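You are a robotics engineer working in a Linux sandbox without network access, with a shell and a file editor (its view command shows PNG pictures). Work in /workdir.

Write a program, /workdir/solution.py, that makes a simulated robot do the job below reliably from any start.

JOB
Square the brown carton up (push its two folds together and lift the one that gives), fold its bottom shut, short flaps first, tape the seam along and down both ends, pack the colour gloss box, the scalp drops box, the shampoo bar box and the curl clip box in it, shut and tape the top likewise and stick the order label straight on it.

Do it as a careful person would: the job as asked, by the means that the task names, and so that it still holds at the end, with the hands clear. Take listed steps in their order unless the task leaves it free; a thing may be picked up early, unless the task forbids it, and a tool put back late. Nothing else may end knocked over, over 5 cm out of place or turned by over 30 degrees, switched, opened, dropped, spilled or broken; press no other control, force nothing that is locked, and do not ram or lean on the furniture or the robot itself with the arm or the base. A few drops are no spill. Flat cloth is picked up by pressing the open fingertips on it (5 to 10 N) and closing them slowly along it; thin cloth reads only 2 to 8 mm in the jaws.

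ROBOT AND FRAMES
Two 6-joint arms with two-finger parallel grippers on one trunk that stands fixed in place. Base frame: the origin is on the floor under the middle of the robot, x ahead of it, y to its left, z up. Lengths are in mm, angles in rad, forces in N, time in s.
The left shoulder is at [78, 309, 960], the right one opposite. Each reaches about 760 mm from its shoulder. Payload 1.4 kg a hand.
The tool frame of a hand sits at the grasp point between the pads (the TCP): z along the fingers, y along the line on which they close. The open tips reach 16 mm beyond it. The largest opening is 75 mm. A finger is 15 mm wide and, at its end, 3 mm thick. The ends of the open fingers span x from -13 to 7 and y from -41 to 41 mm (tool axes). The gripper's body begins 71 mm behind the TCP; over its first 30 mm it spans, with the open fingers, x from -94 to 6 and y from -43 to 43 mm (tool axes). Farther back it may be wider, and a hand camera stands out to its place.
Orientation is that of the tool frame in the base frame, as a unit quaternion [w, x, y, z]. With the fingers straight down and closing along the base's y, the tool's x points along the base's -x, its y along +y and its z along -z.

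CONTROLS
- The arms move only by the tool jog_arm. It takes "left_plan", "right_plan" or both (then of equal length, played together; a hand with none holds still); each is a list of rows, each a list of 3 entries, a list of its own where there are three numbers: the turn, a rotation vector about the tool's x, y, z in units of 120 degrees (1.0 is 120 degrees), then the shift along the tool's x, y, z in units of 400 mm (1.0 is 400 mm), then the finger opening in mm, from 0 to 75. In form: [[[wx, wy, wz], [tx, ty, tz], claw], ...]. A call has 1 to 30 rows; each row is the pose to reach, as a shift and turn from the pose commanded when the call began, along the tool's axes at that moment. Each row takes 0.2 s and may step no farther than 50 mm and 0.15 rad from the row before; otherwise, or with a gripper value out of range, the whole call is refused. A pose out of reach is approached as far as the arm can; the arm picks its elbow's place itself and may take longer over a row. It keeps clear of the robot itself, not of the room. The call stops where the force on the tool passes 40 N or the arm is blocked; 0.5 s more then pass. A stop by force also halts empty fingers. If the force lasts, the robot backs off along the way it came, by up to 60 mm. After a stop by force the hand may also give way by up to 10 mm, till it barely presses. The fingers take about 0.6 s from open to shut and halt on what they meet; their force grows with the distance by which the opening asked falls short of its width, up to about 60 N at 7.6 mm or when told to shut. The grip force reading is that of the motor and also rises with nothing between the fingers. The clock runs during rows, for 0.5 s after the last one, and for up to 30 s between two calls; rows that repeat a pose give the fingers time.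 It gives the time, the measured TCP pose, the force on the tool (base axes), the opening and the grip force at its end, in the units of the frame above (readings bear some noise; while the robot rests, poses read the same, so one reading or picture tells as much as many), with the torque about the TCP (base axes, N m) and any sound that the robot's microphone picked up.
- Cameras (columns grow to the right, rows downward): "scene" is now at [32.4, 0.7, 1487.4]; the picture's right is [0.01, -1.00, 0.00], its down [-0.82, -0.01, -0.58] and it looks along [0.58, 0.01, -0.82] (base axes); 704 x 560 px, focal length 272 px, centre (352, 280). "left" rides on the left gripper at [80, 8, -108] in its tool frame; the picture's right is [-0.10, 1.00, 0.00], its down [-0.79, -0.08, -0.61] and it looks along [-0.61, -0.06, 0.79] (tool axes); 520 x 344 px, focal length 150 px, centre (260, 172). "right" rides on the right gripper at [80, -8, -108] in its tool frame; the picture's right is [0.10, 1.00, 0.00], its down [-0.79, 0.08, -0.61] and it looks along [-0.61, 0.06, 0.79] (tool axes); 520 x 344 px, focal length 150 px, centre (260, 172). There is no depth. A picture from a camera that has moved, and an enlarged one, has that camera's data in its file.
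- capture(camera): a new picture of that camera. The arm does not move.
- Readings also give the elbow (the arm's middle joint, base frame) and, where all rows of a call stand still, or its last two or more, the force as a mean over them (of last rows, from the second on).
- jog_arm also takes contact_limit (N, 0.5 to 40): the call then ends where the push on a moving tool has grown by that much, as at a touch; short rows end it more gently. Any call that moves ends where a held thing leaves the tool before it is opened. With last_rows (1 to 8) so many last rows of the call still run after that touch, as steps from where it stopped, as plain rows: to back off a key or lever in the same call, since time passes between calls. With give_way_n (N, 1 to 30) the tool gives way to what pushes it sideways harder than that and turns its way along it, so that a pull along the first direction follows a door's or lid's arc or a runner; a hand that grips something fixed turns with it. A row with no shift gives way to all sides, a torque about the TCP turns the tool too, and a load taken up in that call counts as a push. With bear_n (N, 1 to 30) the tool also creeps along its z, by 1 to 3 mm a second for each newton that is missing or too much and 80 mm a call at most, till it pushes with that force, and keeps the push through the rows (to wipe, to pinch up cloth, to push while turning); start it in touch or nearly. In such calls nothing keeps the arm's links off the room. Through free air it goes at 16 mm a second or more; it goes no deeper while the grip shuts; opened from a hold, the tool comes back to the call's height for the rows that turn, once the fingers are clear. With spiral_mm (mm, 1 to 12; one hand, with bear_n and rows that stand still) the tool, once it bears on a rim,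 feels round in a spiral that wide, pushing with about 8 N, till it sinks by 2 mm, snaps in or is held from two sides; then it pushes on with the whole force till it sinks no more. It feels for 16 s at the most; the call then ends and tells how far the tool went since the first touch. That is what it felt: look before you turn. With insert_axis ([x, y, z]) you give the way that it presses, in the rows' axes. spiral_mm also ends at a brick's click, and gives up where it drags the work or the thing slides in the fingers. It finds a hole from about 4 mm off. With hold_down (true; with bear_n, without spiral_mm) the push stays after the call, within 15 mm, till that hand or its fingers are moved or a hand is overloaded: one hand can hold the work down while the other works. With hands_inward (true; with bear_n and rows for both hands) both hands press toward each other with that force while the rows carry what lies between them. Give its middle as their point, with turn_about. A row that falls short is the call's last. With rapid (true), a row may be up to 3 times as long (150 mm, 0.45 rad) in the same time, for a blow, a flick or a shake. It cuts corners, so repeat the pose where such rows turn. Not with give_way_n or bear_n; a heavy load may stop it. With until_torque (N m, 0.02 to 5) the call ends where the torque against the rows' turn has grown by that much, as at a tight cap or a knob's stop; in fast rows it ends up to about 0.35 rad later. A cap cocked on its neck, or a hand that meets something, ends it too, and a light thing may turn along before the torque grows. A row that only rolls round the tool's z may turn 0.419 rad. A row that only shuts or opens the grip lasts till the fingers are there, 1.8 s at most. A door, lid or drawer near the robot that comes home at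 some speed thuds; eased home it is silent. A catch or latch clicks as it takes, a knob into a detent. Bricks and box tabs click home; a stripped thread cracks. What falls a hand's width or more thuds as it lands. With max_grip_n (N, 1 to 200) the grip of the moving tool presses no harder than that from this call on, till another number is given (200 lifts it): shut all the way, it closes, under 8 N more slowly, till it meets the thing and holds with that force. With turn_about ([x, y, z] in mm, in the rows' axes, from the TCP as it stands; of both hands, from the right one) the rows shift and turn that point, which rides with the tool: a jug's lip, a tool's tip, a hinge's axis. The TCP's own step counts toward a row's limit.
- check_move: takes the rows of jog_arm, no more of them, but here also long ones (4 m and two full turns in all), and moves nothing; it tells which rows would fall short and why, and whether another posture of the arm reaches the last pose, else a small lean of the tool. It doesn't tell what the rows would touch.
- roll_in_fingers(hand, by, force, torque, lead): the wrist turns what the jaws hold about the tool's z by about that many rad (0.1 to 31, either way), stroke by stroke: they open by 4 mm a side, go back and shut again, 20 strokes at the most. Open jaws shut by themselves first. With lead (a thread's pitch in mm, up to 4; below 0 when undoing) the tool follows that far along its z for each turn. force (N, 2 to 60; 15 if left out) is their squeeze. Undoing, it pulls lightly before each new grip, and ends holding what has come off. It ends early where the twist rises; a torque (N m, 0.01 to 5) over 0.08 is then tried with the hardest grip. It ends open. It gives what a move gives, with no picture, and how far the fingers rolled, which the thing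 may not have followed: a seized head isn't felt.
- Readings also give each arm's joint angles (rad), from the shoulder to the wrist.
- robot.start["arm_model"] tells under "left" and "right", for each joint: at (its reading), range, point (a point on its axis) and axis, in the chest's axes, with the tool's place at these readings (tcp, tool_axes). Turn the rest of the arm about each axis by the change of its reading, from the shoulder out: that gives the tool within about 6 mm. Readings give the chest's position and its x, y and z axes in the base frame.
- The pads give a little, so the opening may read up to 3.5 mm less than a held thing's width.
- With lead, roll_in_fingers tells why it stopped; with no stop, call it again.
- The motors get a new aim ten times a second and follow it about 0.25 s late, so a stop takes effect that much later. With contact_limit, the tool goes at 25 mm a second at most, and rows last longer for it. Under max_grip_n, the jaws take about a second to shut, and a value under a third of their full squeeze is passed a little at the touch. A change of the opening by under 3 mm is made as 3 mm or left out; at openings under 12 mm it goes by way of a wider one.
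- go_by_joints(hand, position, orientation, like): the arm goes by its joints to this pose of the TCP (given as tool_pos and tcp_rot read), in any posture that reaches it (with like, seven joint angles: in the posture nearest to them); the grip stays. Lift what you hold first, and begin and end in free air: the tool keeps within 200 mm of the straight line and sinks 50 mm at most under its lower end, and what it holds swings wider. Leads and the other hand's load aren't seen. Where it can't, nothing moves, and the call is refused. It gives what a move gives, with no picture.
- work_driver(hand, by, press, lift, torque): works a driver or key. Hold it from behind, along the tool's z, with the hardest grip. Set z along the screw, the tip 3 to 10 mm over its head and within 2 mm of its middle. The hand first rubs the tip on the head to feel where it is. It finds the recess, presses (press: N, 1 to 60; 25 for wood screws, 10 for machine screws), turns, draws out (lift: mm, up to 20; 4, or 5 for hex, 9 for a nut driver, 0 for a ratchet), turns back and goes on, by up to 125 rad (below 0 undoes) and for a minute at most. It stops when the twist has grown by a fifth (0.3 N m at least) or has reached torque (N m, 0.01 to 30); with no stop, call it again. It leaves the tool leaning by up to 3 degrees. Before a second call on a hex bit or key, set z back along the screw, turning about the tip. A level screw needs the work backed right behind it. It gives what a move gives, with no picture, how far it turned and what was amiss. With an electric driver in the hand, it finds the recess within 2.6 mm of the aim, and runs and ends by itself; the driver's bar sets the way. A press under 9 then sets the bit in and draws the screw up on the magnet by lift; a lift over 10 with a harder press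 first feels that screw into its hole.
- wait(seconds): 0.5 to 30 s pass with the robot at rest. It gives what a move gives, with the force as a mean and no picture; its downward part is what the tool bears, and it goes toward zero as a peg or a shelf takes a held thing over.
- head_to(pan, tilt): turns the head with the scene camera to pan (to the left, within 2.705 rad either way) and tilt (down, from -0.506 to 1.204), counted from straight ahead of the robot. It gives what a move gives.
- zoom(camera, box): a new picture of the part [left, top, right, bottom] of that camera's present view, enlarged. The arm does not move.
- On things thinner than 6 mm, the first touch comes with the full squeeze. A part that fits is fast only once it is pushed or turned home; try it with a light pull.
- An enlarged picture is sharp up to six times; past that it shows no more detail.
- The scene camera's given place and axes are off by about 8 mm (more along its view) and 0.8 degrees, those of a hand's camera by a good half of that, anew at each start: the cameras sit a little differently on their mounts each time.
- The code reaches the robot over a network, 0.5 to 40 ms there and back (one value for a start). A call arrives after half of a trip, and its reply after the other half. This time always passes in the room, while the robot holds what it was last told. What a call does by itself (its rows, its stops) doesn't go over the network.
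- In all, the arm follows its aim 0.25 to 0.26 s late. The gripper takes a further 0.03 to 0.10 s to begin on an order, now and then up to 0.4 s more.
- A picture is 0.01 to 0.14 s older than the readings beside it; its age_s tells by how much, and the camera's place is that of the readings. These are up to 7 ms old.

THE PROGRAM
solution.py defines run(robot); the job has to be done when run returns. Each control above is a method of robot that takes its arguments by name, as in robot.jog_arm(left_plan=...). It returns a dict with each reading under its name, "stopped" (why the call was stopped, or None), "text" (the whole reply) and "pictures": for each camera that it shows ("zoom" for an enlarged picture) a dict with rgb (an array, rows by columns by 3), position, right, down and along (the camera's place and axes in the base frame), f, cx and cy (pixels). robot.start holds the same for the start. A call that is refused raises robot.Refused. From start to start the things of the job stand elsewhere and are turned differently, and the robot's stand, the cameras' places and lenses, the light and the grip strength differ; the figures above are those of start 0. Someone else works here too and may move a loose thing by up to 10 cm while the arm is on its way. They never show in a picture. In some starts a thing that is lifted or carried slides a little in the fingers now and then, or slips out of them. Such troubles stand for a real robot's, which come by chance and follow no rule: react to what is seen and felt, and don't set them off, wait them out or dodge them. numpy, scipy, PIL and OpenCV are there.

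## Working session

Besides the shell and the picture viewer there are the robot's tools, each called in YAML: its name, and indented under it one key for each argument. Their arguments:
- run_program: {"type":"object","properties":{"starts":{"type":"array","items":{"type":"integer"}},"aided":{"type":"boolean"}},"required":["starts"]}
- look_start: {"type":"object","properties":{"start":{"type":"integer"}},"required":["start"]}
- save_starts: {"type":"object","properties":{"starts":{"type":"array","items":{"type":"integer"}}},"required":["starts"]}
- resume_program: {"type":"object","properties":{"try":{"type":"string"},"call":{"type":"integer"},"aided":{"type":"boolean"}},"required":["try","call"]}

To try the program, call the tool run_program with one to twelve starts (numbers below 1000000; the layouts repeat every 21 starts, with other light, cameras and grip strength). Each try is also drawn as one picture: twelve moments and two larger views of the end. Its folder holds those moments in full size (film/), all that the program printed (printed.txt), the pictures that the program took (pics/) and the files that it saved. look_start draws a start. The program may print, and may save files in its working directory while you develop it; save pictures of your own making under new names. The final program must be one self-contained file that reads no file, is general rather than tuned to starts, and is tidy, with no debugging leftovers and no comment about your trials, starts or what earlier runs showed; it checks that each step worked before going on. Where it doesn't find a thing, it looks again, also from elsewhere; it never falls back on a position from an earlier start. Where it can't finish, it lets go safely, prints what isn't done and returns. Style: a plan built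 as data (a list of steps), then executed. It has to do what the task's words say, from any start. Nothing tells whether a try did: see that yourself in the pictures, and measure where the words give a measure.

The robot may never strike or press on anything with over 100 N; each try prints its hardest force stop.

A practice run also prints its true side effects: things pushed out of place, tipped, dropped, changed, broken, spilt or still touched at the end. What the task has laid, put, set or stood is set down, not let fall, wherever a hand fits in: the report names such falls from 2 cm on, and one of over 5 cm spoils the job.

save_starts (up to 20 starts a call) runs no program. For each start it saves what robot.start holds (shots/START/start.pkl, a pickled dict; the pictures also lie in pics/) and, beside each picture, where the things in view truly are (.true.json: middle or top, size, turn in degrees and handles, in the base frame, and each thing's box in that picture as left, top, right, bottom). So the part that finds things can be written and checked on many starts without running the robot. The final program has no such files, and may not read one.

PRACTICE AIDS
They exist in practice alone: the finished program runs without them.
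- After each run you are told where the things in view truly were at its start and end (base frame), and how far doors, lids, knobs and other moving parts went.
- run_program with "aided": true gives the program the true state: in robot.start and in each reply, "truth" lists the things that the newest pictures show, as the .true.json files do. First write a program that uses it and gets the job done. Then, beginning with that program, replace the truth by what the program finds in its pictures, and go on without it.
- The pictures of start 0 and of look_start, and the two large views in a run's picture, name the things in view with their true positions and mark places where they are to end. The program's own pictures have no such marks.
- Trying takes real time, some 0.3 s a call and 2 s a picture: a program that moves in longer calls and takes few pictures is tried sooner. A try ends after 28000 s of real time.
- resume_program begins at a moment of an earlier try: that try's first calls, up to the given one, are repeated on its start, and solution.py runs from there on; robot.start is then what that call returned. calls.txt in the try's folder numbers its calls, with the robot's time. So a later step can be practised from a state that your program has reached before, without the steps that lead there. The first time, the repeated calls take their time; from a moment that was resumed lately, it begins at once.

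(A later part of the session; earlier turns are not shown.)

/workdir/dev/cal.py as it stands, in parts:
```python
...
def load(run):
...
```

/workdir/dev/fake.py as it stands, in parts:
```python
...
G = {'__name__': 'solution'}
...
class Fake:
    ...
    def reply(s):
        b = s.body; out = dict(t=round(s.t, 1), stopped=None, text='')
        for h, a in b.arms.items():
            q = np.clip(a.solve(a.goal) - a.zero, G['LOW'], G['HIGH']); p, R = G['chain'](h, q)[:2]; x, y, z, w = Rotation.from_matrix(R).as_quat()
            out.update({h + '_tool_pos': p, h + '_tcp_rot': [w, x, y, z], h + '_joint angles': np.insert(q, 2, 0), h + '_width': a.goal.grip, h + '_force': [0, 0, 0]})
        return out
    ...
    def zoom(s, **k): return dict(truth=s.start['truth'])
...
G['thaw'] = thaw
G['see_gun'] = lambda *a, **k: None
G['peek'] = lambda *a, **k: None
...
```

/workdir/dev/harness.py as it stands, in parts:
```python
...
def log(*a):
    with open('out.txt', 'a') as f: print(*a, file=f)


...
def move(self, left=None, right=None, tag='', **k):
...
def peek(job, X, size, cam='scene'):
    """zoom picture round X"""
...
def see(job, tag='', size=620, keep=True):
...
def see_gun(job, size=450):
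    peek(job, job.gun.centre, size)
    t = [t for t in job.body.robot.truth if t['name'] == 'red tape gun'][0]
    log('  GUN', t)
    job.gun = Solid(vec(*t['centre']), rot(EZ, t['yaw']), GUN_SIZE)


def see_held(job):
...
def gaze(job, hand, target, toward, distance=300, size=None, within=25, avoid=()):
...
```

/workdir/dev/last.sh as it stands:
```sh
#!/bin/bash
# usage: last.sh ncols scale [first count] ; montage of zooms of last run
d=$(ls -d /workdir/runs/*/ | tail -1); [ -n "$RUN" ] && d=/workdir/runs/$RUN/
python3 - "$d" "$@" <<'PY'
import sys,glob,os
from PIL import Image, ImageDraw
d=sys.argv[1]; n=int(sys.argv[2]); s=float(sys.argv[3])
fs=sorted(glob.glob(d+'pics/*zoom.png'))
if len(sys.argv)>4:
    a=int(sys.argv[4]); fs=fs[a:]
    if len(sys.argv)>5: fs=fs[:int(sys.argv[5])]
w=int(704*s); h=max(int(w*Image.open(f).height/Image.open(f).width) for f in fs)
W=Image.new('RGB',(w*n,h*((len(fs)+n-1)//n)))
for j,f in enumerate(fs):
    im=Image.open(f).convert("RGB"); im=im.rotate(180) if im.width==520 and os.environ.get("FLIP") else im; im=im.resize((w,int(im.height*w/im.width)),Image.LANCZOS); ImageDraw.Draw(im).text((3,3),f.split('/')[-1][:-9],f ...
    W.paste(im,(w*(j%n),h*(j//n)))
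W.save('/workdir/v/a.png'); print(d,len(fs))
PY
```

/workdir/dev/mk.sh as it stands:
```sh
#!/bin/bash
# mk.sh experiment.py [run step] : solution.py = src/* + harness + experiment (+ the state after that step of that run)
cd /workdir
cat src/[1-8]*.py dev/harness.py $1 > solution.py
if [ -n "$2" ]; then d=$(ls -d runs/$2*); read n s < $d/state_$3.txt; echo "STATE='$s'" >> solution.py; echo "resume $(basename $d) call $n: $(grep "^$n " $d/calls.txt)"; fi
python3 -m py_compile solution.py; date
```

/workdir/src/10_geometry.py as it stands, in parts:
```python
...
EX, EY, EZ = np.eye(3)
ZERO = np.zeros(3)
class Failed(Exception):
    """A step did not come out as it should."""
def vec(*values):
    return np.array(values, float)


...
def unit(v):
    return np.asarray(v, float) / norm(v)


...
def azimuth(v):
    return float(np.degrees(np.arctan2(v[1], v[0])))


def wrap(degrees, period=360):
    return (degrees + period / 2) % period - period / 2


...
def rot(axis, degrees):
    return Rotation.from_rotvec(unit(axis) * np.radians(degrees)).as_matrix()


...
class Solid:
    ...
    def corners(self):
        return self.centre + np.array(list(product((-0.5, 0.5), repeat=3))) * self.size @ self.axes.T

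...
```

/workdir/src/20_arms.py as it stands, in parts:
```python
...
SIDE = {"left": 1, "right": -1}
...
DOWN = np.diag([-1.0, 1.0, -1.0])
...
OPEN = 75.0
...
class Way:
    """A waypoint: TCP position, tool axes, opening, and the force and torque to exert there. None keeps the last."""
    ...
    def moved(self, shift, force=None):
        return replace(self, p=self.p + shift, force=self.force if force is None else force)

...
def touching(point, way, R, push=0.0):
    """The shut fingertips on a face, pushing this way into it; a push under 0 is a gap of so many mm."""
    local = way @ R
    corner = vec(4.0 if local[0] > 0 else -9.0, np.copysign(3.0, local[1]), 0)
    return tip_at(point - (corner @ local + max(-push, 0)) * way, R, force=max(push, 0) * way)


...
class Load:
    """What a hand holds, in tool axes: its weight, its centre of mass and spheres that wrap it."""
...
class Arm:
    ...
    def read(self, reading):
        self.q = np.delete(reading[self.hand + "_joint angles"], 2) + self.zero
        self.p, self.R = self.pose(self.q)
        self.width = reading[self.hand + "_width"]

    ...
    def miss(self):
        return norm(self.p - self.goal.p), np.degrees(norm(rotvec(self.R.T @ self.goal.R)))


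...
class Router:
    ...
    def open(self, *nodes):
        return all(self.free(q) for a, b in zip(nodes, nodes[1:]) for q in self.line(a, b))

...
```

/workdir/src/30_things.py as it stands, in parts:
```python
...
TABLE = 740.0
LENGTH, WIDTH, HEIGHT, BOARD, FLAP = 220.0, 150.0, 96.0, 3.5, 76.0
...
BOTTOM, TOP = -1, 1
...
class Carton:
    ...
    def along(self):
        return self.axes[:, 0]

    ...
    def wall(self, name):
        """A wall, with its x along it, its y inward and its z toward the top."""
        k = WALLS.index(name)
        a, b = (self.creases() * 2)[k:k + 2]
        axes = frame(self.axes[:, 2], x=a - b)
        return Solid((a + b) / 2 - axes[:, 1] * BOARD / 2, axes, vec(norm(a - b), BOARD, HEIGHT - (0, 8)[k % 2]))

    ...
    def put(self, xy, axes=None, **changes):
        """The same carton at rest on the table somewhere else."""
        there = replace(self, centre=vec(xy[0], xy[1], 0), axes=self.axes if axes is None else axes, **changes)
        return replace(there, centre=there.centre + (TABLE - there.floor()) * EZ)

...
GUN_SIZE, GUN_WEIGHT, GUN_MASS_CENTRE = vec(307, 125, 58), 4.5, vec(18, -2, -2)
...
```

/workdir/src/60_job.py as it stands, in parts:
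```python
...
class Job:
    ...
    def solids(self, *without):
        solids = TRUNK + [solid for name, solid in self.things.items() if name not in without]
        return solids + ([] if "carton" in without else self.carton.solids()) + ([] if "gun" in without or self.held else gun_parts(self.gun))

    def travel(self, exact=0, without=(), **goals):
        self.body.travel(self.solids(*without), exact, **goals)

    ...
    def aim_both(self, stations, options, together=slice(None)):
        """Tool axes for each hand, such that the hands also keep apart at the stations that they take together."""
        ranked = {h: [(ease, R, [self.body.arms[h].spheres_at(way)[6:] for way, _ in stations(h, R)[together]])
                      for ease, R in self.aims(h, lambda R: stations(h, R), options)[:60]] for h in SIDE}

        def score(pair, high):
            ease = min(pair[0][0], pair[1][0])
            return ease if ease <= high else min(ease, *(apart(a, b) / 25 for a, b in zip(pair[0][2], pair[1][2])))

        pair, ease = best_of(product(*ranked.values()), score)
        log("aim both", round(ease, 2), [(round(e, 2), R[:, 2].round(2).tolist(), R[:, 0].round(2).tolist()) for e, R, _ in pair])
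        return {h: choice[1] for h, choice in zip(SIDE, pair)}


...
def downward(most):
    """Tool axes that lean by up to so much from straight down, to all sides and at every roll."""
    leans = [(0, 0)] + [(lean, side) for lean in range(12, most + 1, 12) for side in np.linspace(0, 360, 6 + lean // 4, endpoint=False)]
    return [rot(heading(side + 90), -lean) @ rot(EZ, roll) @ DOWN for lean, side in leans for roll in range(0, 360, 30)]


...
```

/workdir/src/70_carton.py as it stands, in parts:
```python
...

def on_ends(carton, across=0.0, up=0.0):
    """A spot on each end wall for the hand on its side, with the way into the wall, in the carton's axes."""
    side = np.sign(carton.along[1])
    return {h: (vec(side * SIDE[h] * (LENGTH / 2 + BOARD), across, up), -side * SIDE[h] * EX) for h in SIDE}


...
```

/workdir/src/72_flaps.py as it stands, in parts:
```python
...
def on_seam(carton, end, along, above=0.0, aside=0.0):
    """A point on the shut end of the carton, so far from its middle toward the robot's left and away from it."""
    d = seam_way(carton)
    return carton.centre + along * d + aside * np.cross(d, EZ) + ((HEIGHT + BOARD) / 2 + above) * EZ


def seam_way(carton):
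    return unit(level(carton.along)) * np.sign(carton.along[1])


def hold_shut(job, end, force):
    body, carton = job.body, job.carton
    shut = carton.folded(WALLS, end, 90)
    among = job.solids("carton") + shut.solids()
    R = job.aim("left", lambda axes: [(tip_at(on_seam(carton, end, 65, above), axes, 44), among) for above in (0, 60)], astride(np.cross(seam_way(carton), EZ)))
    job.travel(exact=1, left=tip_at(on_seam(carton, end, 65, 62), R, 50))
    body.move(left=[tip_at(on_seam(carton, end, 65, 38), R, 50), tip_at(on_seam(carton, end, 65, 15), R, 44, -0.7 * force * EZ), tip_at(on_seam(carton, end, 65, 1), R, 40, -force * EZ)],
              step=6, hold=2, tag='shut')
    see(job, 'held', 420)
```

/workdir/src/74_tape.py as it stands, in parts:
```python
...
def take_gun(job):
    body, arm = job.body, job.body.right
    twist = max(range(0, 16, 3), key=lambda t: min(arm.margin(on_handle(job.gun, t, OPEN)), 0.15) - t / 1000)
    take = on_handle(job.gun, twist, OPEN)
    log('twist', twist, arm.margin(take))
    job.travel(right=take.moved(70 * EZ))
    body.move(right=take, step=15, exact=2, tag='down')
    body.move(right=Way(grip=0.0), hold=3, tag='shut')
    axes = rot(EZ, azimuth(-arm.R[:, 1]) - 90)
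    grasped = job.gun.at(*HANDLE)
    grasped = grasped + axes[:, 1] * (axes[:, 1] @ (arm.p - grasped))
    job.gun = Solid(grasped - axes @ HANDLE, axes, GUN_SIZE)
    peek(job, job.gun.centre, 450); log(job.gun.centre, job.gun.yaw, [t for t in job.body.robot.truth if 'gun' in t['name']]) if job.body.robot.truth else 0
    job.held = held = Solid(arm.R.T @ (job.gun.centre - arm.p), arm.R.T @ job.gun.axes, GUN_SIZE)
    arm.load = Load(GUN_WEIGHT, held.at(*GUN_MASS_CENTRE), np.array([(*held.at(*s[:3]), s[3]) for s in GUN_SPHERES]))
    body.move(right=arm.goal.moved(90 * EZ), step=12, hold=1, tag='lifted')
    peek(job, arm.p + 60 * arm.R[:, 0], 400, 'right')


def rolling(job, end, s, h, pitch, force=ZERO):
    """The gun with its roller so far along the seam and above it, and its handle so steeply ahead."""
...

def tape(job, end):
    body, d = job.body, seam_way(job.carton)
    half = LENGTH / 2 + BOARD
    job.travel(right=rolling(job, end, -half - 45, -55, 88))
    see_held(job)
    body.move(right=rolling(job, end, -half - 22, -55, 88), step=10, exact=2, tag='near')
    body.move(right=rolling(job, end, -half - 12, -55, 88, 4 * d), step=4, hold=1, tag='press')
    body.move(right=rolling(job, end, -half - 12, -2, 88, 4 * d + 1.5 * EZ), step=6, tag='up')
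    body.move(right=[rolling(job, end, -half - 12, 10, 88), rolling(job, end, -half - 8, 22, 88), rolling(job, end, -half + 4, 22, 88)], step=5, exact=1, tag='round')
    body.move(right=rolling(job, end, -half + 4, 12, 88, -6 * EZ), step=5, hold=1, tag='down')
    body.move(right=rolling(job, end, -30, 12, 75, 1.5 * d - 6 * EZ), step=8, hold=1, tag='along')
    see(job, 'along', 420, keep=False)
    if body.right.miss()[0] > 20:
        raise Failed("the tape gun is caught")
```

View /workdir/runs/048_start12/film.png

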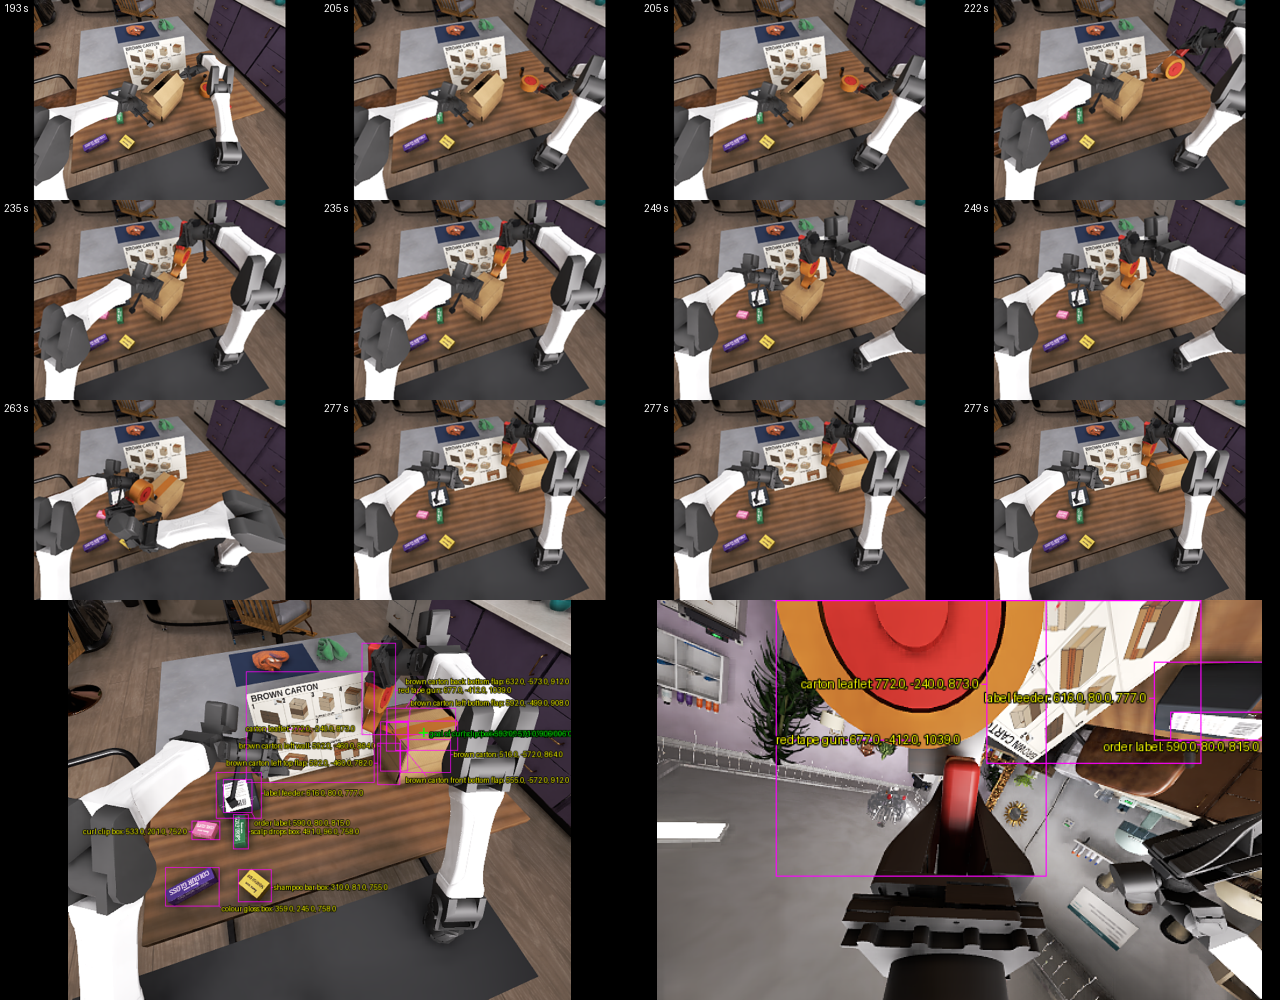

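```bash
cd /workdir
python3 - <<'E'
p='src/70_carton.py'; s=open(p).read()
s=s[:s.index("def on_ends(")]+'''def pinch_spots(carton, axis, point):
    """Spots on the two walls across this axis of the carton, in line with this point, for the hand on either side:
    each one's place and the way into its wall, in the carton's axes."""
    side, out = np.sign(carton.axes[1, axis]), np.eye(3)[axis]
    place = (point - carton.centre) @ carton.axes * (1 - out)
    return {h: (place + side * SIDE[h] * ((LENGTH, WIDTH)[axis] / 2 + BOARD) * out, -side * SIDE[h] * out) for h in SIDE}


def lead(job, course, spots, force, weighs=None):
    """Lead the carton through these poses with a fingertip on each of two spots, each also weighing on it so much."""
    body, around = job.body, job.solids("carton")
    weighs = weighs or [0.0] * len(course)

    def touch(hand, R, k, push):
        place, way = spots[hand]
        tip = touching(course[k].centre + course[k].axes @ place, course[k].axes @ way, R, push)
        return replace(tip, force=tip.force - weighs[k] * EZ) if push > 0 else tip

    last = len(course) - 1
    marks = [(0, -25), (last, -25)] + [(k, 0) for k in {0, last // 3, 2 * last // 3, last}]
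    among = [around + course[k].solids() for k, _ in marks]
    options = {h: [R for R in downward(72) if min(R[:, 2] @ c.axes @ spots[h][1] for c in course) > 0.25] for h in SIDE}
    R = job.aim_both(lambda h, axes: [(touch(h, axes, *mark), solids) for mark, solids in zip(marks, among)], options)

    def both(stations, push):
        return {h: [touch(h, R[h], k, push) for k in stations] for h in SIDE}

    job.travel(**{h: touch(h, R[h], 0, -25) for h in SIDE})
    body.move(**both([0], -7), exact=2, tag='near')
    body.move(**both([0], force), step=4, hold=1, tag='pinch')
    for k in range(1, len(course), 3):
        body.move(**both(range(k, min(k + 3, last + 1)), force), step=10, hold=1)
        job.carton = course[min(k + 2, last)]
        log('   want', job.carton.centre, round(azimuth(job.carton.along), 1), np.degrees(np.arccos(job.carton.axes[2, 2])).round()); see(job, 'led', 500, keep=False)
    body.move(**both([last], 0), step=4)
    body.move(**both([last], -25), step=8)
    job.carton = course[-1]
    see(job, 'free', 500)


def shove(job, xy, twist, axis=0):
    """Slide the standing carton to this place and turn it by so much."""
    start = job.carton
    course = [start.put(start.centre[:2] + f * (xy - start.centre[:2]), rot(EZ, f * twist) @ start.axes)
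              for f in np.linspace(0, 1, 3 + int(abs(twist) / 12))]
    lead(job, course, pinch_spots(start, axis, start.centre + 22 * EZ), 4)


def spin(job, xy, yaw):
    """Turn the carton end for end, a stroke at a time, each by the pair of walls that face the hands."""
    goal = azimuth(-seam_way(job.carton)) + wrap(yaw - azimuth(seam_way(job.carton)), 180)
    side = np.sign(job.carton.along[1])
    for _ in range(5):
        left = (goal - azimuth(side * job.carton.along) + 90) % 360 - 90
        if abs(left) < 8:
            return
        lines = [(azimuth(job.carton.axes[:, axis]) - 32) % 180 + 32 for axis in (0, 1)]
        axis = int(np.argmin(lines))
        shove(job, xy, min(left, 137 - lines[axis]), axis)


def tip_over(job, reach):
    """Tip the carton away from the robot onto its next face, no part of it going farther out than reach."""
    start = job.carton
    axis = seam_way(start)
    away = np.cross(axis, EZ)

    def extent(carton):
        spread = np.vstack([solid.corners() for solid in carton.solids()])
        return (spread @ away).max(), spread[spread[:, 2] < TABLE + 1.5] @ away

    far = extent(start)[0]
    course = []
    for angle in (0, 6, 14, 24, 34, 45, 57, 70, 82, 90):
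        there = start.put(start.centre[:2], rot(axis, angle) @ start.axes)
        out, feet = extent(there)
        shift = min(far - (feet.max() if angle < 90 else feet.min()), far + reach - out)
        course.append(replace(there, centre=there.centre + shift * away))
    corner = max(start.wall("left").corners(), key=lambda point: point @ (away + EZ))
    lead(job, course, pinch_spots(start, 0, corner - 16 * (away + EZ)), 5, [0, 1.5, 1.5, 1.5, 1, 0.5, 0.5, 0.5, 0.5, 0.5])
'''
open(p,'w').write(s)
p='src/60_job.py'; s=open(p).read()
s=s.replace("lambda R: stations(h, R), options)[:60]]","lambda R: stations(h, R), options[h] if isinstance(options, dict) else options)[:60]]")
open(p,'w').write(s)
p='src/74_tape.py'; s=open(p).read()
s=s[:s.index("def tape(job, end):")]+'''def put_gun(job):
    body, arm = job.body, job.body.right
    R = job.gun.axes @ job.held.axes.T
    down = Way(job.gun.centre - R @ job.grasp, R, 0.0, ZERO, ZERO)
    job.travel(right=down.moved(60 * EZ))
    body.move(right=down.moved(10 * EZ), step=12, exact=1, tag='low')
    arm.load, job.held = Load(), None
    body.move(right=down, step=4, hold=2, tag='set')
    body.move(right=replace(down, grip=OPEN), hold=2)
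    body.move(right=replace(down.moved(70 * EZ), grip=OPEN), step=15)
    see_gun(job)


def let_go(job):
    held = job.body.left.goal
    job.body.move(left=[held.moved(ZERO, ZERO), held.moved(45 * EZ, ZERO)], step=15)
    job.travel(left=Way(vec(320, 330, 1000), DOWN, OPEN))


def tape(job, end, upto):
    body, d = job.body, seam_way(job.carton)
    half = LENGTH / 2 + BOARD
    job.travel(right=rolling(job, end, -half - 45, -58, 88))
    see_held(job)
    body.move(right=rolling(job, end, -half - 22, -58, 88), step=10, exact=2, tag='near')
    body.move(right=rolling(job, end, -half - 12, -58, 88, 4 * d), step=4, hold=1, tag='press')
    body.move(right=rolling(job, end, -half - 12, -2, 88, 4 * d + 1.5 * EZ), step=6, tag='up')
    body.move(right=[rolling(job, end, -half - 12, 10, 88), rolling(job, end, -half - 8, 22, 88), rolling(job, end, -half + 4, 22, 88)], step=5, exact=1, tag='round')
    body.move(right=rolling(job, end, -half + 4, 12, 88, -6 * EZ), step=5, hold=1, tag='down')
    body.move(right=rolling(job, end, -35, 12, 80, 1.5 * d - 6 * EZ), step=8, hold=1, tag='along')
    if body.right.miss()[0] > 20:
        raise Failed("the tape gun is caught")
    let_go(job)
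    body.move(right=rolling(job, end, upto, 12, 65, 1.5 * d - 6 * EZ), step=8, hold=1, tag='along')
    body.move(right=[rolling(job, end, upto, 12, 65), rolling(job, end, upto, 50, 65)], step=8)
    see(job, 'taped', 420)
'''
s=s.replace("    arm.load = Load(GUN_WEIGHT","    job.grasp = held.centre\n    arm.load = Load(GUN_WEIGHT")
s=s.replace("""    peek(job, job.gun.centre, 450); log(job.gun.centre, job.gun.yaw, [t for t in job.body.robot.truth if 'gun' in t['name']]) if job.body.robot.truth else 0\n""","")
open(p,'w').write(s)
E
cat > dev/x10.py <<'E'
half = LENGTH / 2 + BOARD
def gun(job):
    for k in range(3):
        take_gun(job)
        if job.body.right.width>10: return
        a=job.body.right; a.load=Load(); job.held=None
        job.body.move(right=replace(a.goal.moved(60*EZ),grip=OPEN))
        job.travel(right=Way(vec(330,-330,1000),DOWN))
        see_gun(job)
def walls(job, end=BOTTOM):
    d=seam_way(job.carton)
    gaze(job,'left',on_seam(job.carton,end,half,-30), unit(-d-0.5*EZ), 250, 260)
    gaze(job,'right',on_seam(job.carton,end,-half,-30), unit(d-0.5*EZ), 250, 260)
    see(job,'end',420)
STEPS=[('long',None),('gun',gun),('hold',hold_shut,BOTTOM,14),('tape',tape,BOTTOM,85),('put',put_gun),('spin',spin,vec(450,-150),100),
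 ('gun2',gun),('hold2',hold_shut,BOTTOM,12),('tape2',tape,BOTTOM,-10),('put2',put_gun),('walls',walls),
 ('back',lambda job: shove(job,vec(380,-150),wrap(90-azimuth(job.carton.along),180))),('tip1',tip_over,100),
 ('back2',lambda job: shove(job,vec(390,-150),wrap(90-azimuth(job.carton.along),180))),('tip2',tip_over,100)]
E
dev/mk.sh dev/x10.py 041 long; time python3 dev/fake.py | grep -v "e=\[" | cut -c1-220
```

```text
resume 041_start12 call 96: 96 174.7 s zoom
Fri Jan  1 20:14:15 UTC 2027
failed in tape
twist 15 0.1878113060171922
twist 0 0.1878113060171922
twist 0 0.1878113060171922
== gun done #120 t=66.4 cpu=0.2
aim left 1.04 [0.2, -0.54, -0.82] [-0.28, 0.77, -0.57]
== hold done #122 t=75.0 cpu=0.1
Traceback (most recent call last):
  File "solution.py", line 1156, in run
    step(job, *args)
    ~~~~^^^^^^^^^^^^
  File "solution.py", line 983, in tape
    job.travel(right=rolling(job, end, -half - 45, -58, 88))
                     ~~~~~~~^^^^^^^^^^^^^^^^^^^^^^^^^^^^^^^
  File "solution.py", line 956, in rolling
    R = np.column_stack([u, w, np.cross(u, w)]) @ job.held.axes.T
                                                  ^^^^^^^^^^^^^
AttributeError: 'NoneType' object has no attribute 'axes'


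real	0m0.895s
user	0m0.875s
sys	0m0.089s
```

```bash
cd /workdir && python3 - <<'E'
p='dev/fake.py'; s=open(p).read()
s=s.replace("h + '_width': a.goal.grip,","h + '_width': a.goal.grip or (21.8 if a.load.weight else 0.0),").replace("G['see_gun'] =","G['see_held'] = G['see_gun'] =")
open(p,'w').write(s)
E
time python3 dev/fake.py | grep -v "e=\[" | sed 's/np.float64//g' | cut -c1-220
```

```text
twist 15 0.1878113060171922
== gun done #101 t=13.3 cpu=0.1
aim left 1.04 [0.2, -0.54, -0.82] [-0.28, 0.77, -0.57]
== hold done #103 t=21.9 cpu=0.1
== tape done #115 t=58.5 cpu=0.3
== put done #121 t=76.9 cpu=0.1
aim both 1.03 [((1.04), [0.18, -0.56, -0.81], [-0.88, -0.46, 0.12]), ((1.03), [0.13, 0.73, -0.67], [-0.54, 0.62, 0.57])]
   want [ 450.4 -148.6  864.1] 130.3 180.0
   want [ 450.  -150.   864.1] 137.0 180.0
aim both 1.02 [((1.02), [0.06, -0.86, -0.5], [0.53, 0.45, -0.72]), ((1.04), [0.0, 0.41, -0.91], [-0.0, -0.91, -0.41])]
   want [ 450.  -150.   864.1] 167.0 180.0
   want [ 450.  -150.   864.1] -163.0 180.0
   want [ 450.  -150.   864.1] -133.0 180.0
aim both 1.04 [((1.04), [0.18, -0.56, -0.81], [-0.54, -0.74, 0.39]), ((1.05), [0.2, 0.35, -0.91], [-0.04, 0.94, 0.35])]
   want [ 450.  -150.   864.1] -106.5 180.0
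   want [ 450.  -150.   864.1] -80.0 180.0
== spin done #145 t=129.5 cpu=2.1
twist 0 0.1878113060171922
== gun2 done #149 t=138.5 cpu=0.1
aim left 1.04 [0.11, -0.63, -0.77] [-0.13, 0.75, -0.64]
== hold2 done #152 t=149.4 cpu=0.1
== tape2 done #164 t=182.8 cpu=0.3
== put2 done #170 t=200.6 cpu=0.1
gaze 1.0 [0.16, -0.88, -0.45]
gaze 0.77 [0.26, 0.8, -0.54]
== walls done #172 t=208.0 cpu=0.1
aim both 1.05 [((1.05), [-0.0, -0.41, -0.91], [-0.5, -0.79, 0.35]), ((1.05), [0.2, 0.35, -0.91], [-0.04, 0.94, 0.35])]
   want [ 380.  -150.   864.1] -90.0 180.0
== back done #178 t=218.2 cpu=0.7
aim both 0.78 [((0.78), [0.37, -0.64, -0.67], [-0.92, -0.14, -0.37]), ((1.03), [0.37, 0.64, -0.67], [-0.92, 0.14, -0.37])]
   want [ 437.3 -150.   885.7] -90.0 156.0
   want [ 469.8 -150.   874.4] -90.0 123.0
   want [ 463.9 -150.   819.7] -90.0 90.0
== tip1 done #186 t=234.6 cpu=0.8
aim both 1.05 [((1.05), [-0.0, -0.41, -0.91], [-0.5, -0.79, 0.35]), ((1.05), [0.2, 0.35, -0.91], [-0.04, 0.94, 0.35])]
   want [ 390.  -150.   819.7] -90.0 90.0
== back2 done #192 t=246.0 cpu=0.7
aim both 1.03 [((1.03), [0.37, -0.64, -0.67], [-0.92, -0.14, -0.37]), ((1.03), [0.37, 0.64, -0.67], [-0.92, 0.14, -0.37])]
   want [ 472.3 -150.   831.2] -90.0 66.0
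   want [ 448.3 -150.   829.9] -90.0 33.0
   want [ 503.3 -150.   835.8] -90.0 0.0
== tip2 done #200 t=262.0 cpu=0.8

real	0m6.861s
user	0m7.019s
sys	0m0.038s
```

```bash
cd /workdir && sed -i "s/^    see(job, 'held', 420)/    job.carton = shut\n    see(job, 'held', 420)/" src/72_flaps.py && sed -i "s/shut = carton.folded(WALLS, end, 90)/shut = carton.folded(WALLS, end, 90)/" src/72_flaps.py && dev/mk.sh dev/x10.py 041 long
```

```text
resume 041_start12 call 96: 96 174.7 s zoom
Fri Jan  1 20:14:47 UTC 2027
```

resume_program:
  try: "041_start12"
  call: 96
  aided: true

```text
start 12: the program ran to its end; ended at 495 s after 173 calls; force stops 0; side effects: none; picture: runs/049_start12/film.png
truly, at the start (base frame, mm): brown carton middle [440.0, -145.0, 742.0], turned -90.0 degrees; colour gloss box middle [359.0, 245.0, 758.0], turned 14.0 degrees; brown carton inside top [398.0, -145.0, 818.0], turned -90.0 degrees; scalp drops box middle [491.0, 96.0, 758.0], turned 84.0 degrees; shampoo bar box middle [310.0, 81.0, 755.0], turned -53.0 degrees; curl clip box middle [533.0, 201.0, 752.0], turned -28.0 degrees; order label middle [590.0, 80.0, 815.0], turned -90.0 degrees; brown carton left bottom flap middle [358.0, -110.0, 748.0], turned to 0.0 degrees (shut 90.0, open 0.0); brown carton front bottom flap middle [354.0, -145.0, 742.0], turned to 0.0 degrees (shut 90.0, open 0.0); brown carton left wall middle [440.0, -110.0, 748.0], turned to 2.0 degrees (shut 90.0, open 0.0); brown carton back bottom flap middle [354.0, -295.0, 751.0], turned to 0.0 degrees (shut 90.0, open 0.0); brown carton left top flap middle [522.0, -110.0, 748.0], turned to 0.0 degrees (shut 90.0, open 0.0); brown carton front top flap middle [526.0, -145.0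, 742.0], turned to 0.0 degrees (shut 90.0, open 0.0); brown carton back wall middle [440.0, -295.0, 751.0], turned to 178.0 degrees (shut 90.0, open 0.0); brown carton back top flap middle [526.0, -295.0, 751.0], turned to 0.0 degrees (shut 90.0, open 0.0); label feeder middle [616.0, 80.0, 777.0], turned -90.0 degrees
truly, at the end (base frame, mm): brown carton middle [390.0, -153.0, 790.0], turned 94.0 degrees; colour gloss box middle [359.0, 245.0, 758.0], turned 14.0 degrees; scalp drops box middle [491.0, 96.0, 758.0], turned 84.0 degrees; shampoo bar box middle [310.0, 81.0, 755.0], turned -53.0 degrees; curl clip box middle [533.0, 201.0, 752.0], turned -28.0 degrees; order label middle [590.0, 80.0, 815.0], turned -90.0 degrees; brown carton left wall middle [473.0, -259.0, 790.0], turned to 89.2 degrees (shut 90.0, open 0.0); brown carton right wall middle [459.0, -36.0, 790.0], turned to 89.2 degrees (shut 90.0, open 0.0); brown carton left bottom flap middle [470.0, -221.0, 746.0], turned to 89.9 degrees (shut 90.0, open 0.0); brown carton right bottom flap middle [462.0, -74.0, 746.0], turned to 89.9 degrees (shut 90.0, open 0.0); brown carton left top flap middle [473.0, -259.0, 872.0], turned to -0.0 degrees (shut 90.0, open 0.0); brown carton right top flap middle [459.0, -36.0, 872.0], turned to -0.0 degrees (shut 90.0, open 0.0); label feeder middle [616.0, 80.0, 777.0], turned -90.0 degrees; brown carton back bottom flap middle [505.0, -144.0, 742.0], turned to 90.2 degrees (shut 90.0, open 0.0); brown carton back wall middle [543.0, -142.0, 790.0], turned to 90.8 degrees (shut 90.0, open 0.0); brown carton front bottom flap middle [428.0, -151.0, 742.0], turned to 90.2 degrees (shut 90.0, open 0.0)
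truly, parts that move: brown carton left bottom flap turns from 90 (shut) to 0 (open) degrees: 0 at the start, 0 to 90.3 on the way, 89.9 at the end; brown carton front bottom flap turns from 90 (shut) to 0 (open) degrees: 0 at the start, 0 to 90.3 on the way, 90.2 at the end; brown carton left wall turns from 90 (shut) to 0 (open) degrees: 2 at the start, 2 to 89.3 on the way, 89.2 at the end; brown carton back bottom flap turns from 90 (shut) to 0 (open) degrees: 0 at the start, 0 to 90.3 on the way, 90.2 at the end; brown carton left top flap turns from 90 (shut) to 0 (open) degrees: 0 at the start, 0 to 0 on the way, -0 at the end; brown carton front top flap turns from 90 (shut) to 0 (open) degrees: 0 at the start, -0.9 to 2.8 on the way, 2.8 at the end; brown carton back wall turns from 90 (shut) to 0 (open) degrees: 178 at the start, 90.7 to 178 on the way, 90.8 at the end; brown carton back top flap turns from 90 (shut) to 0 (open) degrees: 0 at the start, -0.7 to 0.3 on the way, -0.2 at the end
```

```bash
cd /workdir; cat $(ls -d runs/*/ | tail -1)out.txt | sed 's/np.float64//g' | cut -c1-150 | grep -v "^aim\|pinch #\|near #"; FLIP=1 dev/last.sh 6 0.36 -30
```

```text
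twist 15 0.1878113060171922
  down #101 t=186.8 r tip=[ 424.2 -560.7  751.1] e=[ 1.4 -1.1  1.1] re=[ 0.  -0.1  0. ] w=74.5
  shut #102 t=188.1 r tip=[ 426.2 -563.2  750.9] e=[ 3.2 -3.4  0.9] re=[-0.5 -0.6 -0.4] w=21.8
  lifted #103 t=190.5 r tip=[ 423.8 -556.   836.6] e=[ 1.   3.5 -3.4] re=[ 0.3 -0.2  0.2] w=21.8
== gun done #105 t=190.5 cpu=0.1
  shut #108 t=200.3 l tip=[426.  -78.  915.4] e=[-3.1  5.   0.8] re=[ 1.1 -0.2 -0.4] w=40.1
  SEE held #109 c=[ 449.5 -144.7  864. ] psi=110.2 up=[ 0. -0.] ang=89.2 bb=90 fb=90 ft=1 lb=90 lt=-0 rb=90 err=0.4
== hold done #109 t=200.3 cpu=0.1
  HELD scene [ 46.6 -17.5  13.8] -> [ 59.9 -16.5   6.1] 90 [[500.0, -321.0, 1076.0]]
  press #116 t=216.6 r tip=[ 530.8 -276.6 1051.9] e=[1.  0.3 0.8] re=[ 0.6  0.1 -0. ] w=21.8
  up #117 t=219.1 r tip=[ 527.8 -265.2 1119.7] e=[-2.  11.2 12.2] re=[ 2.2 -1.   1.2] w=21.8
  round #119 t=223.0 r tip=[ 523.3 -260.7 1128.2] e=[-0.9  1.1 -2.7] re=[0.2 0.3 0.3] w=21.8
  down #120 t=224.2 r tip=[ 520.  -261.8 1118.4] e=[-4.2  0.1 -2.4] re=[ 0.1  1.  -0.1] w=21.8
  along #121 t=227.5 r tip=[ 484.6 -158.6 1120.7] e=[-4.3  7.1 -2. ] re=[2.  1.2 1.5] w=21.8
  along #124 t=238.4 r tip=[ 428.5    4.9 1116.4] e=[-1.6  9.9  0.6] re=[2.7 0.5 1.7] w=21.8
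  SEE taped #126 c=[ 449.5 -144.7  864. ] psi=110.1 up=[ 0. -0.] ang=89.3 bb=90 fb=90 ft=1 lb=90 lt=-0 rb=90 err=0.4
== tape done #126 t=240.5 cpu=0.4
  low #130 t=256.4 r tip=[ 427.2 -564.   761.9] e=[ 0.9 -0.8  0.9] re=[-0.2 -0.7 -0.1] w=21.8
  set #131 t=258.0 r tip=[ 428.3 -565.4  752.4] e=[ 1.9 -2.1  1.5] re=[-0.3 -0.7  0.4] w=21.8
  GUN {'name': 'red tape gun', 'centre': [466.0, -528.0, 769.0], 'size': [307.0, 125.0, 58.0], 'yaw': 24.0, 'tilt': 0, 'foot_top_z': [740.0, 798.0], '
== put done #134 t=260.7 cpu=0.2
   want [ 449.9 -148.7  864.1] 130.3 180.0
  SEE led #142 c=[ 448. -151.  864.] psi=126.7 up=[-0. -0.] ang=89.3 bb=90 fb=90 lb=90 lt=-0 rb=90 rt=-0 err=0.4
   want [ 450.  -150.   864.1] 137.0 180.0
  SEE led #144 c=[ 452.5 -155.9  864. ] psi=135.3 up=[-0. -0.] ang=89.2 bb=90 fb=90 lb=90 lt=-0 rb=90 rt=-0 err=0.5
  SEE free #147 c=[ 452.  -154.7  864. ] psi=135.8 up=[0. 0.] ang=89.3 bb=90 fb=90 lb=90 lt=-0 rb=90 rt=-0 err=0.6
   want [ 451.3 -153.1  864.1] 166.2 180.0
  SEE led #155 c=[ 452.5 -149.5  864. ] psi=163.7 up=[0. 0.] ang=89.2 bb=90 bt=-0 fb=90 ft=0 lb=90 rb=90 err=0.2
   want [ 450.7 -151.6  864.1] -163.4 180.0
  SEE led #157 c=[ 432.5 -154.5  864. ] psi=-167.8 up=[-0. -0.] ang=89.2 bb=90 bt=-0 fb=90 ft=0 lb=90 rb=90 err=0.3
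   want [ 450.  -150.   864.1] -133.0 180.0
  SEE led #159 c=[ 436.4 -162.9  864. ] psi=-138.2 up=[ 0. -0.] ang=89.2 bb=90 bt=-0 fb=90 ft=0 lb=90 rb=90 err=0.8
  SEE free #162 c=[ 436.  -162.3  864. ] psi=-137.8 up=[-0.  0.] ang=89.2 bb=90 bt=-0 fb=90 ft=0 lb=90 rb=90 err=0.4
   want [ 443.  -156.2  864.1] -108.9 180.0
  SEE led #170 c=[ 441.5 -159.   864. ] psi=-110.1 up=[-0. -0.] ang=89.2 bb=90 fb=90 lb=90 lt=-0 rb=90 rt=-0 err=0.3
   want [ 450.  -150.   864.1] -80.0 180.0
  SEE led #172 c=[ 455.8 -149.5  864. ] psi=-83.8 up=[-0. -0.] ang=89.2 bb=90 fb=90 lb=90 lt=-0 rb=90 rt=-0 err=0.4
  SEE free #175 c=[ 456.5 -149.5  864. ] psi=-83.6 up=[0. 0.] ang=89.2 bb=90 fb=90 lb=90 lt=-0 rb=90 rt=-0 err=0.4
== spin done #175 t=328.6 cpu=3.2
twist 0 0.15320223239953812
  down #180 t=341.4 r tip=[ 434.  -562.9  750.4] e=[ 1.5 -0.7  0.4] re=[-0.3 -0.2  0.1] w=74.8
  shut #181 t=342.7 r tip=[ 431.7 -563.2  749.2] e=[-0.8 -1.  -0.7] re=[-0.3  0.2 -0.1] w=21.8
  lifted #182 t=345.2 r tip=[ 431.2 -560.4  836.4] e=[-1.1  1.5 -3.6] re=[ 0.7  0.4 -0.2] w=21.8
== gun2 done #184 t=345.2 cpu=0.1
  shut #188 t=359.3 l tip=[443.1 -72.  915.8] e=[-6.  12.5  1.5] re=[2.1 1.3 0.3] w=39.5
  SEE held #189 c=[ 455.3 -149.4  864. ] psi=-83.7 up=[-0. -0.] ang=89.2 bb=90 bt=0 fb=90 lb=90 rb=90 rt=-0 err=0.5
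== hold2 done #189 t=359.3 cpu=0.2
  HELD scene [ 49.7 -17.5  12.8] -> [ 57.9 -16.7   4.2] 90 [[462.0, -332.0, 1079.0]]
  press #196 t=375.4 r tip=[ 502.9 -296.  1054.4] e=[0.4 1.1 5.5] re=[ 0.3 -0.6  0.1] w=21.7
  up #197 t=378.0 r tip=[ 500.2 -273.3 1120.3] e=[-2.3 22.7 14.9] re=[ 4.7 -2.   2.8] w=21.8
  round #199 t=381.9 r tip=[ 501.  -281.8 1127.4] e=[ 0.3 -0.5 -1.4] re=[0.  0.2 0. ] w=21.7
  down #200 t=383.0 r tip=[ 497.9 -283.3 1116.8] e=[-2.7 -1.9 -1.7] re=[-0.4  0.9 -0.5] w=21.8
  along #201 t=386.4 r tip=[ 488.2 -173.7 1118.2] e=[-1.3  6.1 -2.3] re=[1.6 0.7 1. ] w=21.7
  along #204 t=394.9 r tip=[ 481.5  -94.3 1115.7] e=[ 0.2 10.4  1.9] re=[ 3.5 -0.4  1.1] w=21.7
  SEE taped #206 c=[ 456.8 -149.8  864. ] psi=-83.8 up=[-0.  0.] ang=89.2 bb=90 fb=90 lb=90 rb=90 rt=-0 err=0.5
== tape2 done #206 t=397.0 cpu=0.5
  low #210 t=411.2 r tip=[ 442.4 -562.7  769.8] e=[ 9.9  0.2 10.2] re=[ 0.8 -3.4  0.3] w=21.8
  set #211 t=413.0 r tip=[ 440.3 -564.5  766.6] e=[ 8.  -1.4 17.1] re=[ 0.4 -2.8  0.1] w=21.8
  GUN {'name': 'red tape gun', 'centre': [469.0, -532.0, 769.0], 'size': [307.0, 125.0, 58.0], 'yaw': 23.0, 'tilt': 0, 'foot_top_z': [740.0, 798.0], '
== put2 done #214 t=416.3 cpu=0.2
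gaze 1.0 [0.1, -0.89, -0.45]
gaze 0.91 [0.31, 0.78, -0.53]
  SEE end #221 c=[ 456.9 -149.9  864. ] psi=-83.8 up=[-0.  0.] ang=89.2 lb=90 lt=-0 rb=90 rt=-0 err=0.6
== walls done #221 t=423.8 cpu=0.2
   want [ 380. -150.  864.] -90.0 180.0
  SEE led #228 c=[ 381.2 -150.   864.2] psi=-90.7 up=[-0.  -0.1] ang=89.2 bb=90 fb=90 lb=90 lt=-0 rb=90 rt=-0 err=0.6
  SEE free #231 c=[ 381.2 -150.   864. ] psi=-90.7 up=[-0.  0.] ang=89.2 bb=90 fb=90 lb=90 lt=-0 rb=90 rt=-0 err=0.6
== back done #231 t=440.4 cpu=1.0
   want [ 439.  -150.7  884.9] -90.7 156.0
  SEE led #238 c=[ 437.5 -152.2  881.6] psi=-88.9 up=[18.6  0.3] ang=89.2 bb=90 fb=90 ft=3 lb=90 lt=-0 rb=90 rt=-0 err=0.5
   want [ 476.2 -151.1  872.8] -90.7 123.0
  SEE led #240 c=[ 480.7 -151.6  873.8] psi=-88.8 up=[-33.8  -0.7] ang=89.2 bb=90 fb=90 ft=3 lb=90 lt=-0 rb=90 rt=-0 err=0.8
   want [ 509.9 -151.5  818.5] -90.7 90.0
  SEE led #242 c=[ 517.7 -152.9  818.6] psi=-86.2 up=[0.  0.1] ang=89.2 bb=90 fb=90 lb=90 lt=-0 rb=90 rt=-0 err=0.6
  SEE free #245 c=[ 517.1 -151.6  818.7] psi=-87.0 up=[0.1 0.1] ang=89.2 bb=90 fb=90 lb=90 lt=-0 rb=90 rt=-0 err=0.8
== tip1 done #245 t=459.5 cpu=1.2
   want [ 390.  -150.   818.8] -90.0 90.0
  SEE led #252 c=[ 394.5 -148.   818.8] psi=-87.2 up=[-0.3  0. ] ang=89.2 bb=90 bt=-0 fb=90 lb=90 lt=-0 rb=90 rt=-0 err=0.5
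  SEE free #255 c=[ 394.8 -148.   818.6] psi=-87.3 up=[0.  0.1] ang=89.2 bb=90 bt=-0 fb=90 lb=90 lt=-0 rb=90 rt=-0 err=0.7
== back2 done #255 t=475.9 cpu=1.0
   want [ 430.3 -146.4  831.4] -87.3 66.0
  SEE led #262 c=[ 433.  -147.8  830.2] psi=-86.1 up=[19.4  1.4] ang=89.2 bb=90 bt=-0 fb=90 lb=90 lt=-0 rb=90 rt=-0 err=0.6
   want [ 452.4 -145.3  823.6] -87.2 33.0
  SEE led #264 c=[ 454.2 -145.7  820.8] psi=-86.4 up=[-28.4  -1.8] ang=89.2 bb=90 bt=-0 lb=90 lt=-0 rb=90 rt=-0 err=0.6
   want [ 465.5 -144.7  789.8] -87.2 0.0
  SEE led #266 c=[ 465.8 -147.5  790. ] psi=-86.5 up=[0. 0.] ang=89.2 bb=90 fb=90 lb=90 lt=-0 rb=90 rt=-0 err=0.3
  SEE free #269 c=[ 466.2 -147.5  790. ] psi=-86.5 up=[-0. -0.] ang=89.2 bb=90 fb=90 lb=90 lt=-0 rb=90 rt=-0 err=0.3
== tip2 done #269 t=495.4 cpu=1.2
/workdir/runs/049_start12/ 30
```

View /workdir/v/a.png

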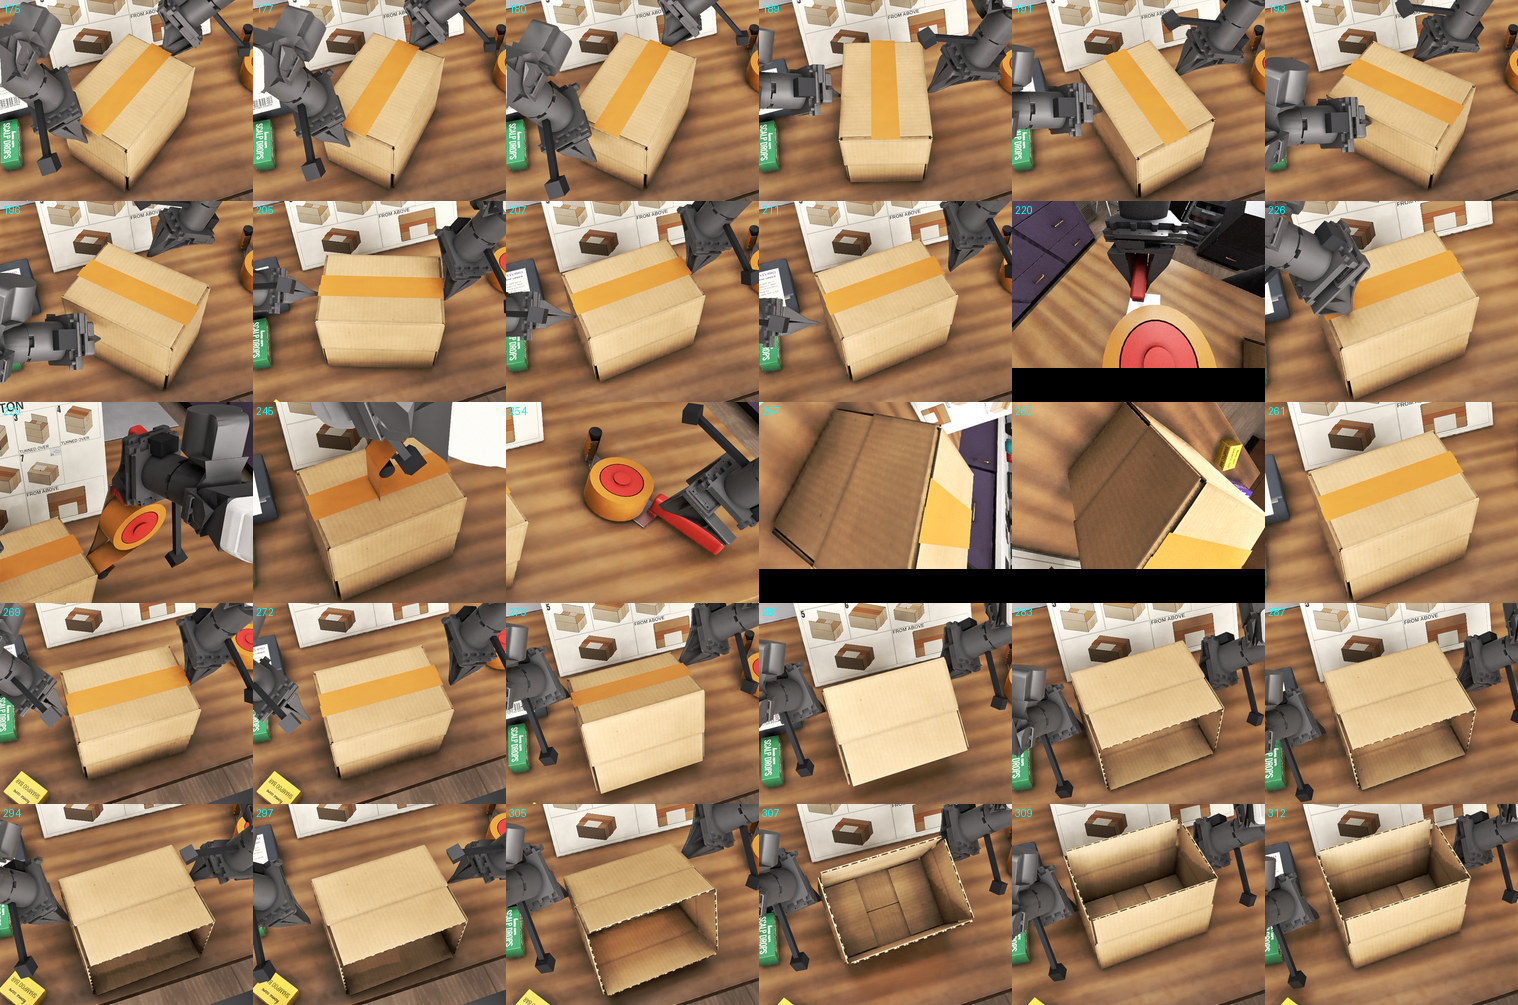

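```bash
cd /workdir; ls runs/044_start12/pics | grep zoom.png | tr '\n' ' '; cat runs/044_start12/out.txt | cut -c1-150; python3 -c "
from PIL import Image
import glob
fs=sorted(glob.glob('runs/044_start12/pics/*zoom.png'))[-8:]
W=Image.new('RGB',(1600,1270))
for i,f in enumerate(fs):
    im=Image.open(f); im=im.rotate(180) if im.width==520 else im
    W.paste(im.resize((533,int(533*im.height/im.width)),Image.LANCZOS),(533*(i%3),424*(i//3)))
W.paste(Image.open('runs/049_start12/pics/257_zoom.png').rotate(180),(1066,848))
W.save('v/a.png')"
```

```text
162_zoom.png 165_zoom.png 169_zoom.png 171_zoom.png 173_zoom.png 176_zoom.png 178_zoom.png 180_zoom.png   light #133 t=225.1 r tip=[ 481.6 -172.5 1120.1] e=[0.6 2.8 6.5] re=[ 1.6 -1.2  0.5] w=21.8
  SEE s=-40 #135 c=[ 449.5 -144.8  864. ] psi=110.1 up=[0. 0.] ang=89.3 bb=90 fb=90 lb=90 lt=-0 rb=90 err=0.3
    [([464.0, -202.0, 1073.0], 92, [911.0, 1236.0])]
  along #137 t=235.1 r tip=[ 440.9  -55.1 1114.8] e=[0.7 8.7 7.7] re=[ 2.5 -0.9  1.2] w=21.8
  SEE s=30 #138 c=[ 449.5 -144.7  864. ] psi=110.1 up=[ 0. -0.] ang=89.3 bb=90 fb=90 ft=1 lb=90 lt=-0 rb=90 err=0.4
    [([428.0, -97.0, 1076.0], 92, [909.0, 1242.0])]
  along #139 t=239.5 r tip=[ 393.2   66.4 1086. ] e=[-0.8  4.1  6.7] re=[ 1.2 -0.4  1. ] w=21.8
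  SEE s=113.5 #140 c=[ 448.5 -142.4  866. ] psi=110.1 up=[-0.2  1. ] ang=89.3 bb=90 fb=90 ft=1 lb=90 lt=-0 rb=90 err=0.5
    [([384.0, 14.0, 1061.0], 91, [908.0, 1215.0])]
  round #141 t=242.4 r tip=[ 384.6   82.3 1069.6] e=[ 0.1 -5.5  8. ] re=[-0.3 -1.2 -1.4] w=21.8
  SEE s=113.5 #142 c=[ 451.5 -151.5  864. ] psi=110.7 up=[-0.  0.] ang=89.3 bb=90 fb=90 lb=90 lt=-0 rb=90 err=0.4
    [([375.0, 31.0, 1046.0], 91, [898.0, 1194.0])]
  down #143 t=245.2 r tip=[ 385.3   86.7 1050.3] e=[ 0.1  0.3 43.1] re=[-2.3 -3.5  1. ] w=21.8
  SEE s=113.5 #144 c=[ 454.9 -154.9  864. ] psi=110.7 up=[ 0. -0.] ang=89.3 bb=90 fb=90 lb=90 lt=-0 rb=90 err=0.6
    [([374.0, 36.0, 1032.0], 90, [889.0, 1176.0])]
  cut #145 t=248.5 r tip=[ 408.4   28.3 1094.6] e=[ 3.1 -3.9 55.8] re=[ 0.8 -6.8 -0.8] w=21.8
  SEE s=113.5 #146 c=[ 455.5 -154.5  864. ] psi=110.7 up=[0. 0.] ang=89.3 bb=90 fb=90 ft=-1 lb=90 lt=-0 rb=90 err=0.4
    [([393.0, -15.0, 1059.0], 91, [894.0, 1223.0])]
  away #147 t=251.5 r tip=[ 384.2   85.8 1051.2] e=[-0.1 -2.7  4.1] re=[ 0.2 -0.6 -0.6] w=21.8
  SEE s=113.5 #148 c=[ 473.8 -216.4  864. ] psi=113.8 up=[-0. -0.] ang=89.3 bb=90 fb=90 lb=90 lt=1 rb=90 err=0.7
    [([366.0, 41.0, 1014.0], 85, [847.0, 1181.0])]
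== rest done #148 t=251.5 cpu=0.6
```

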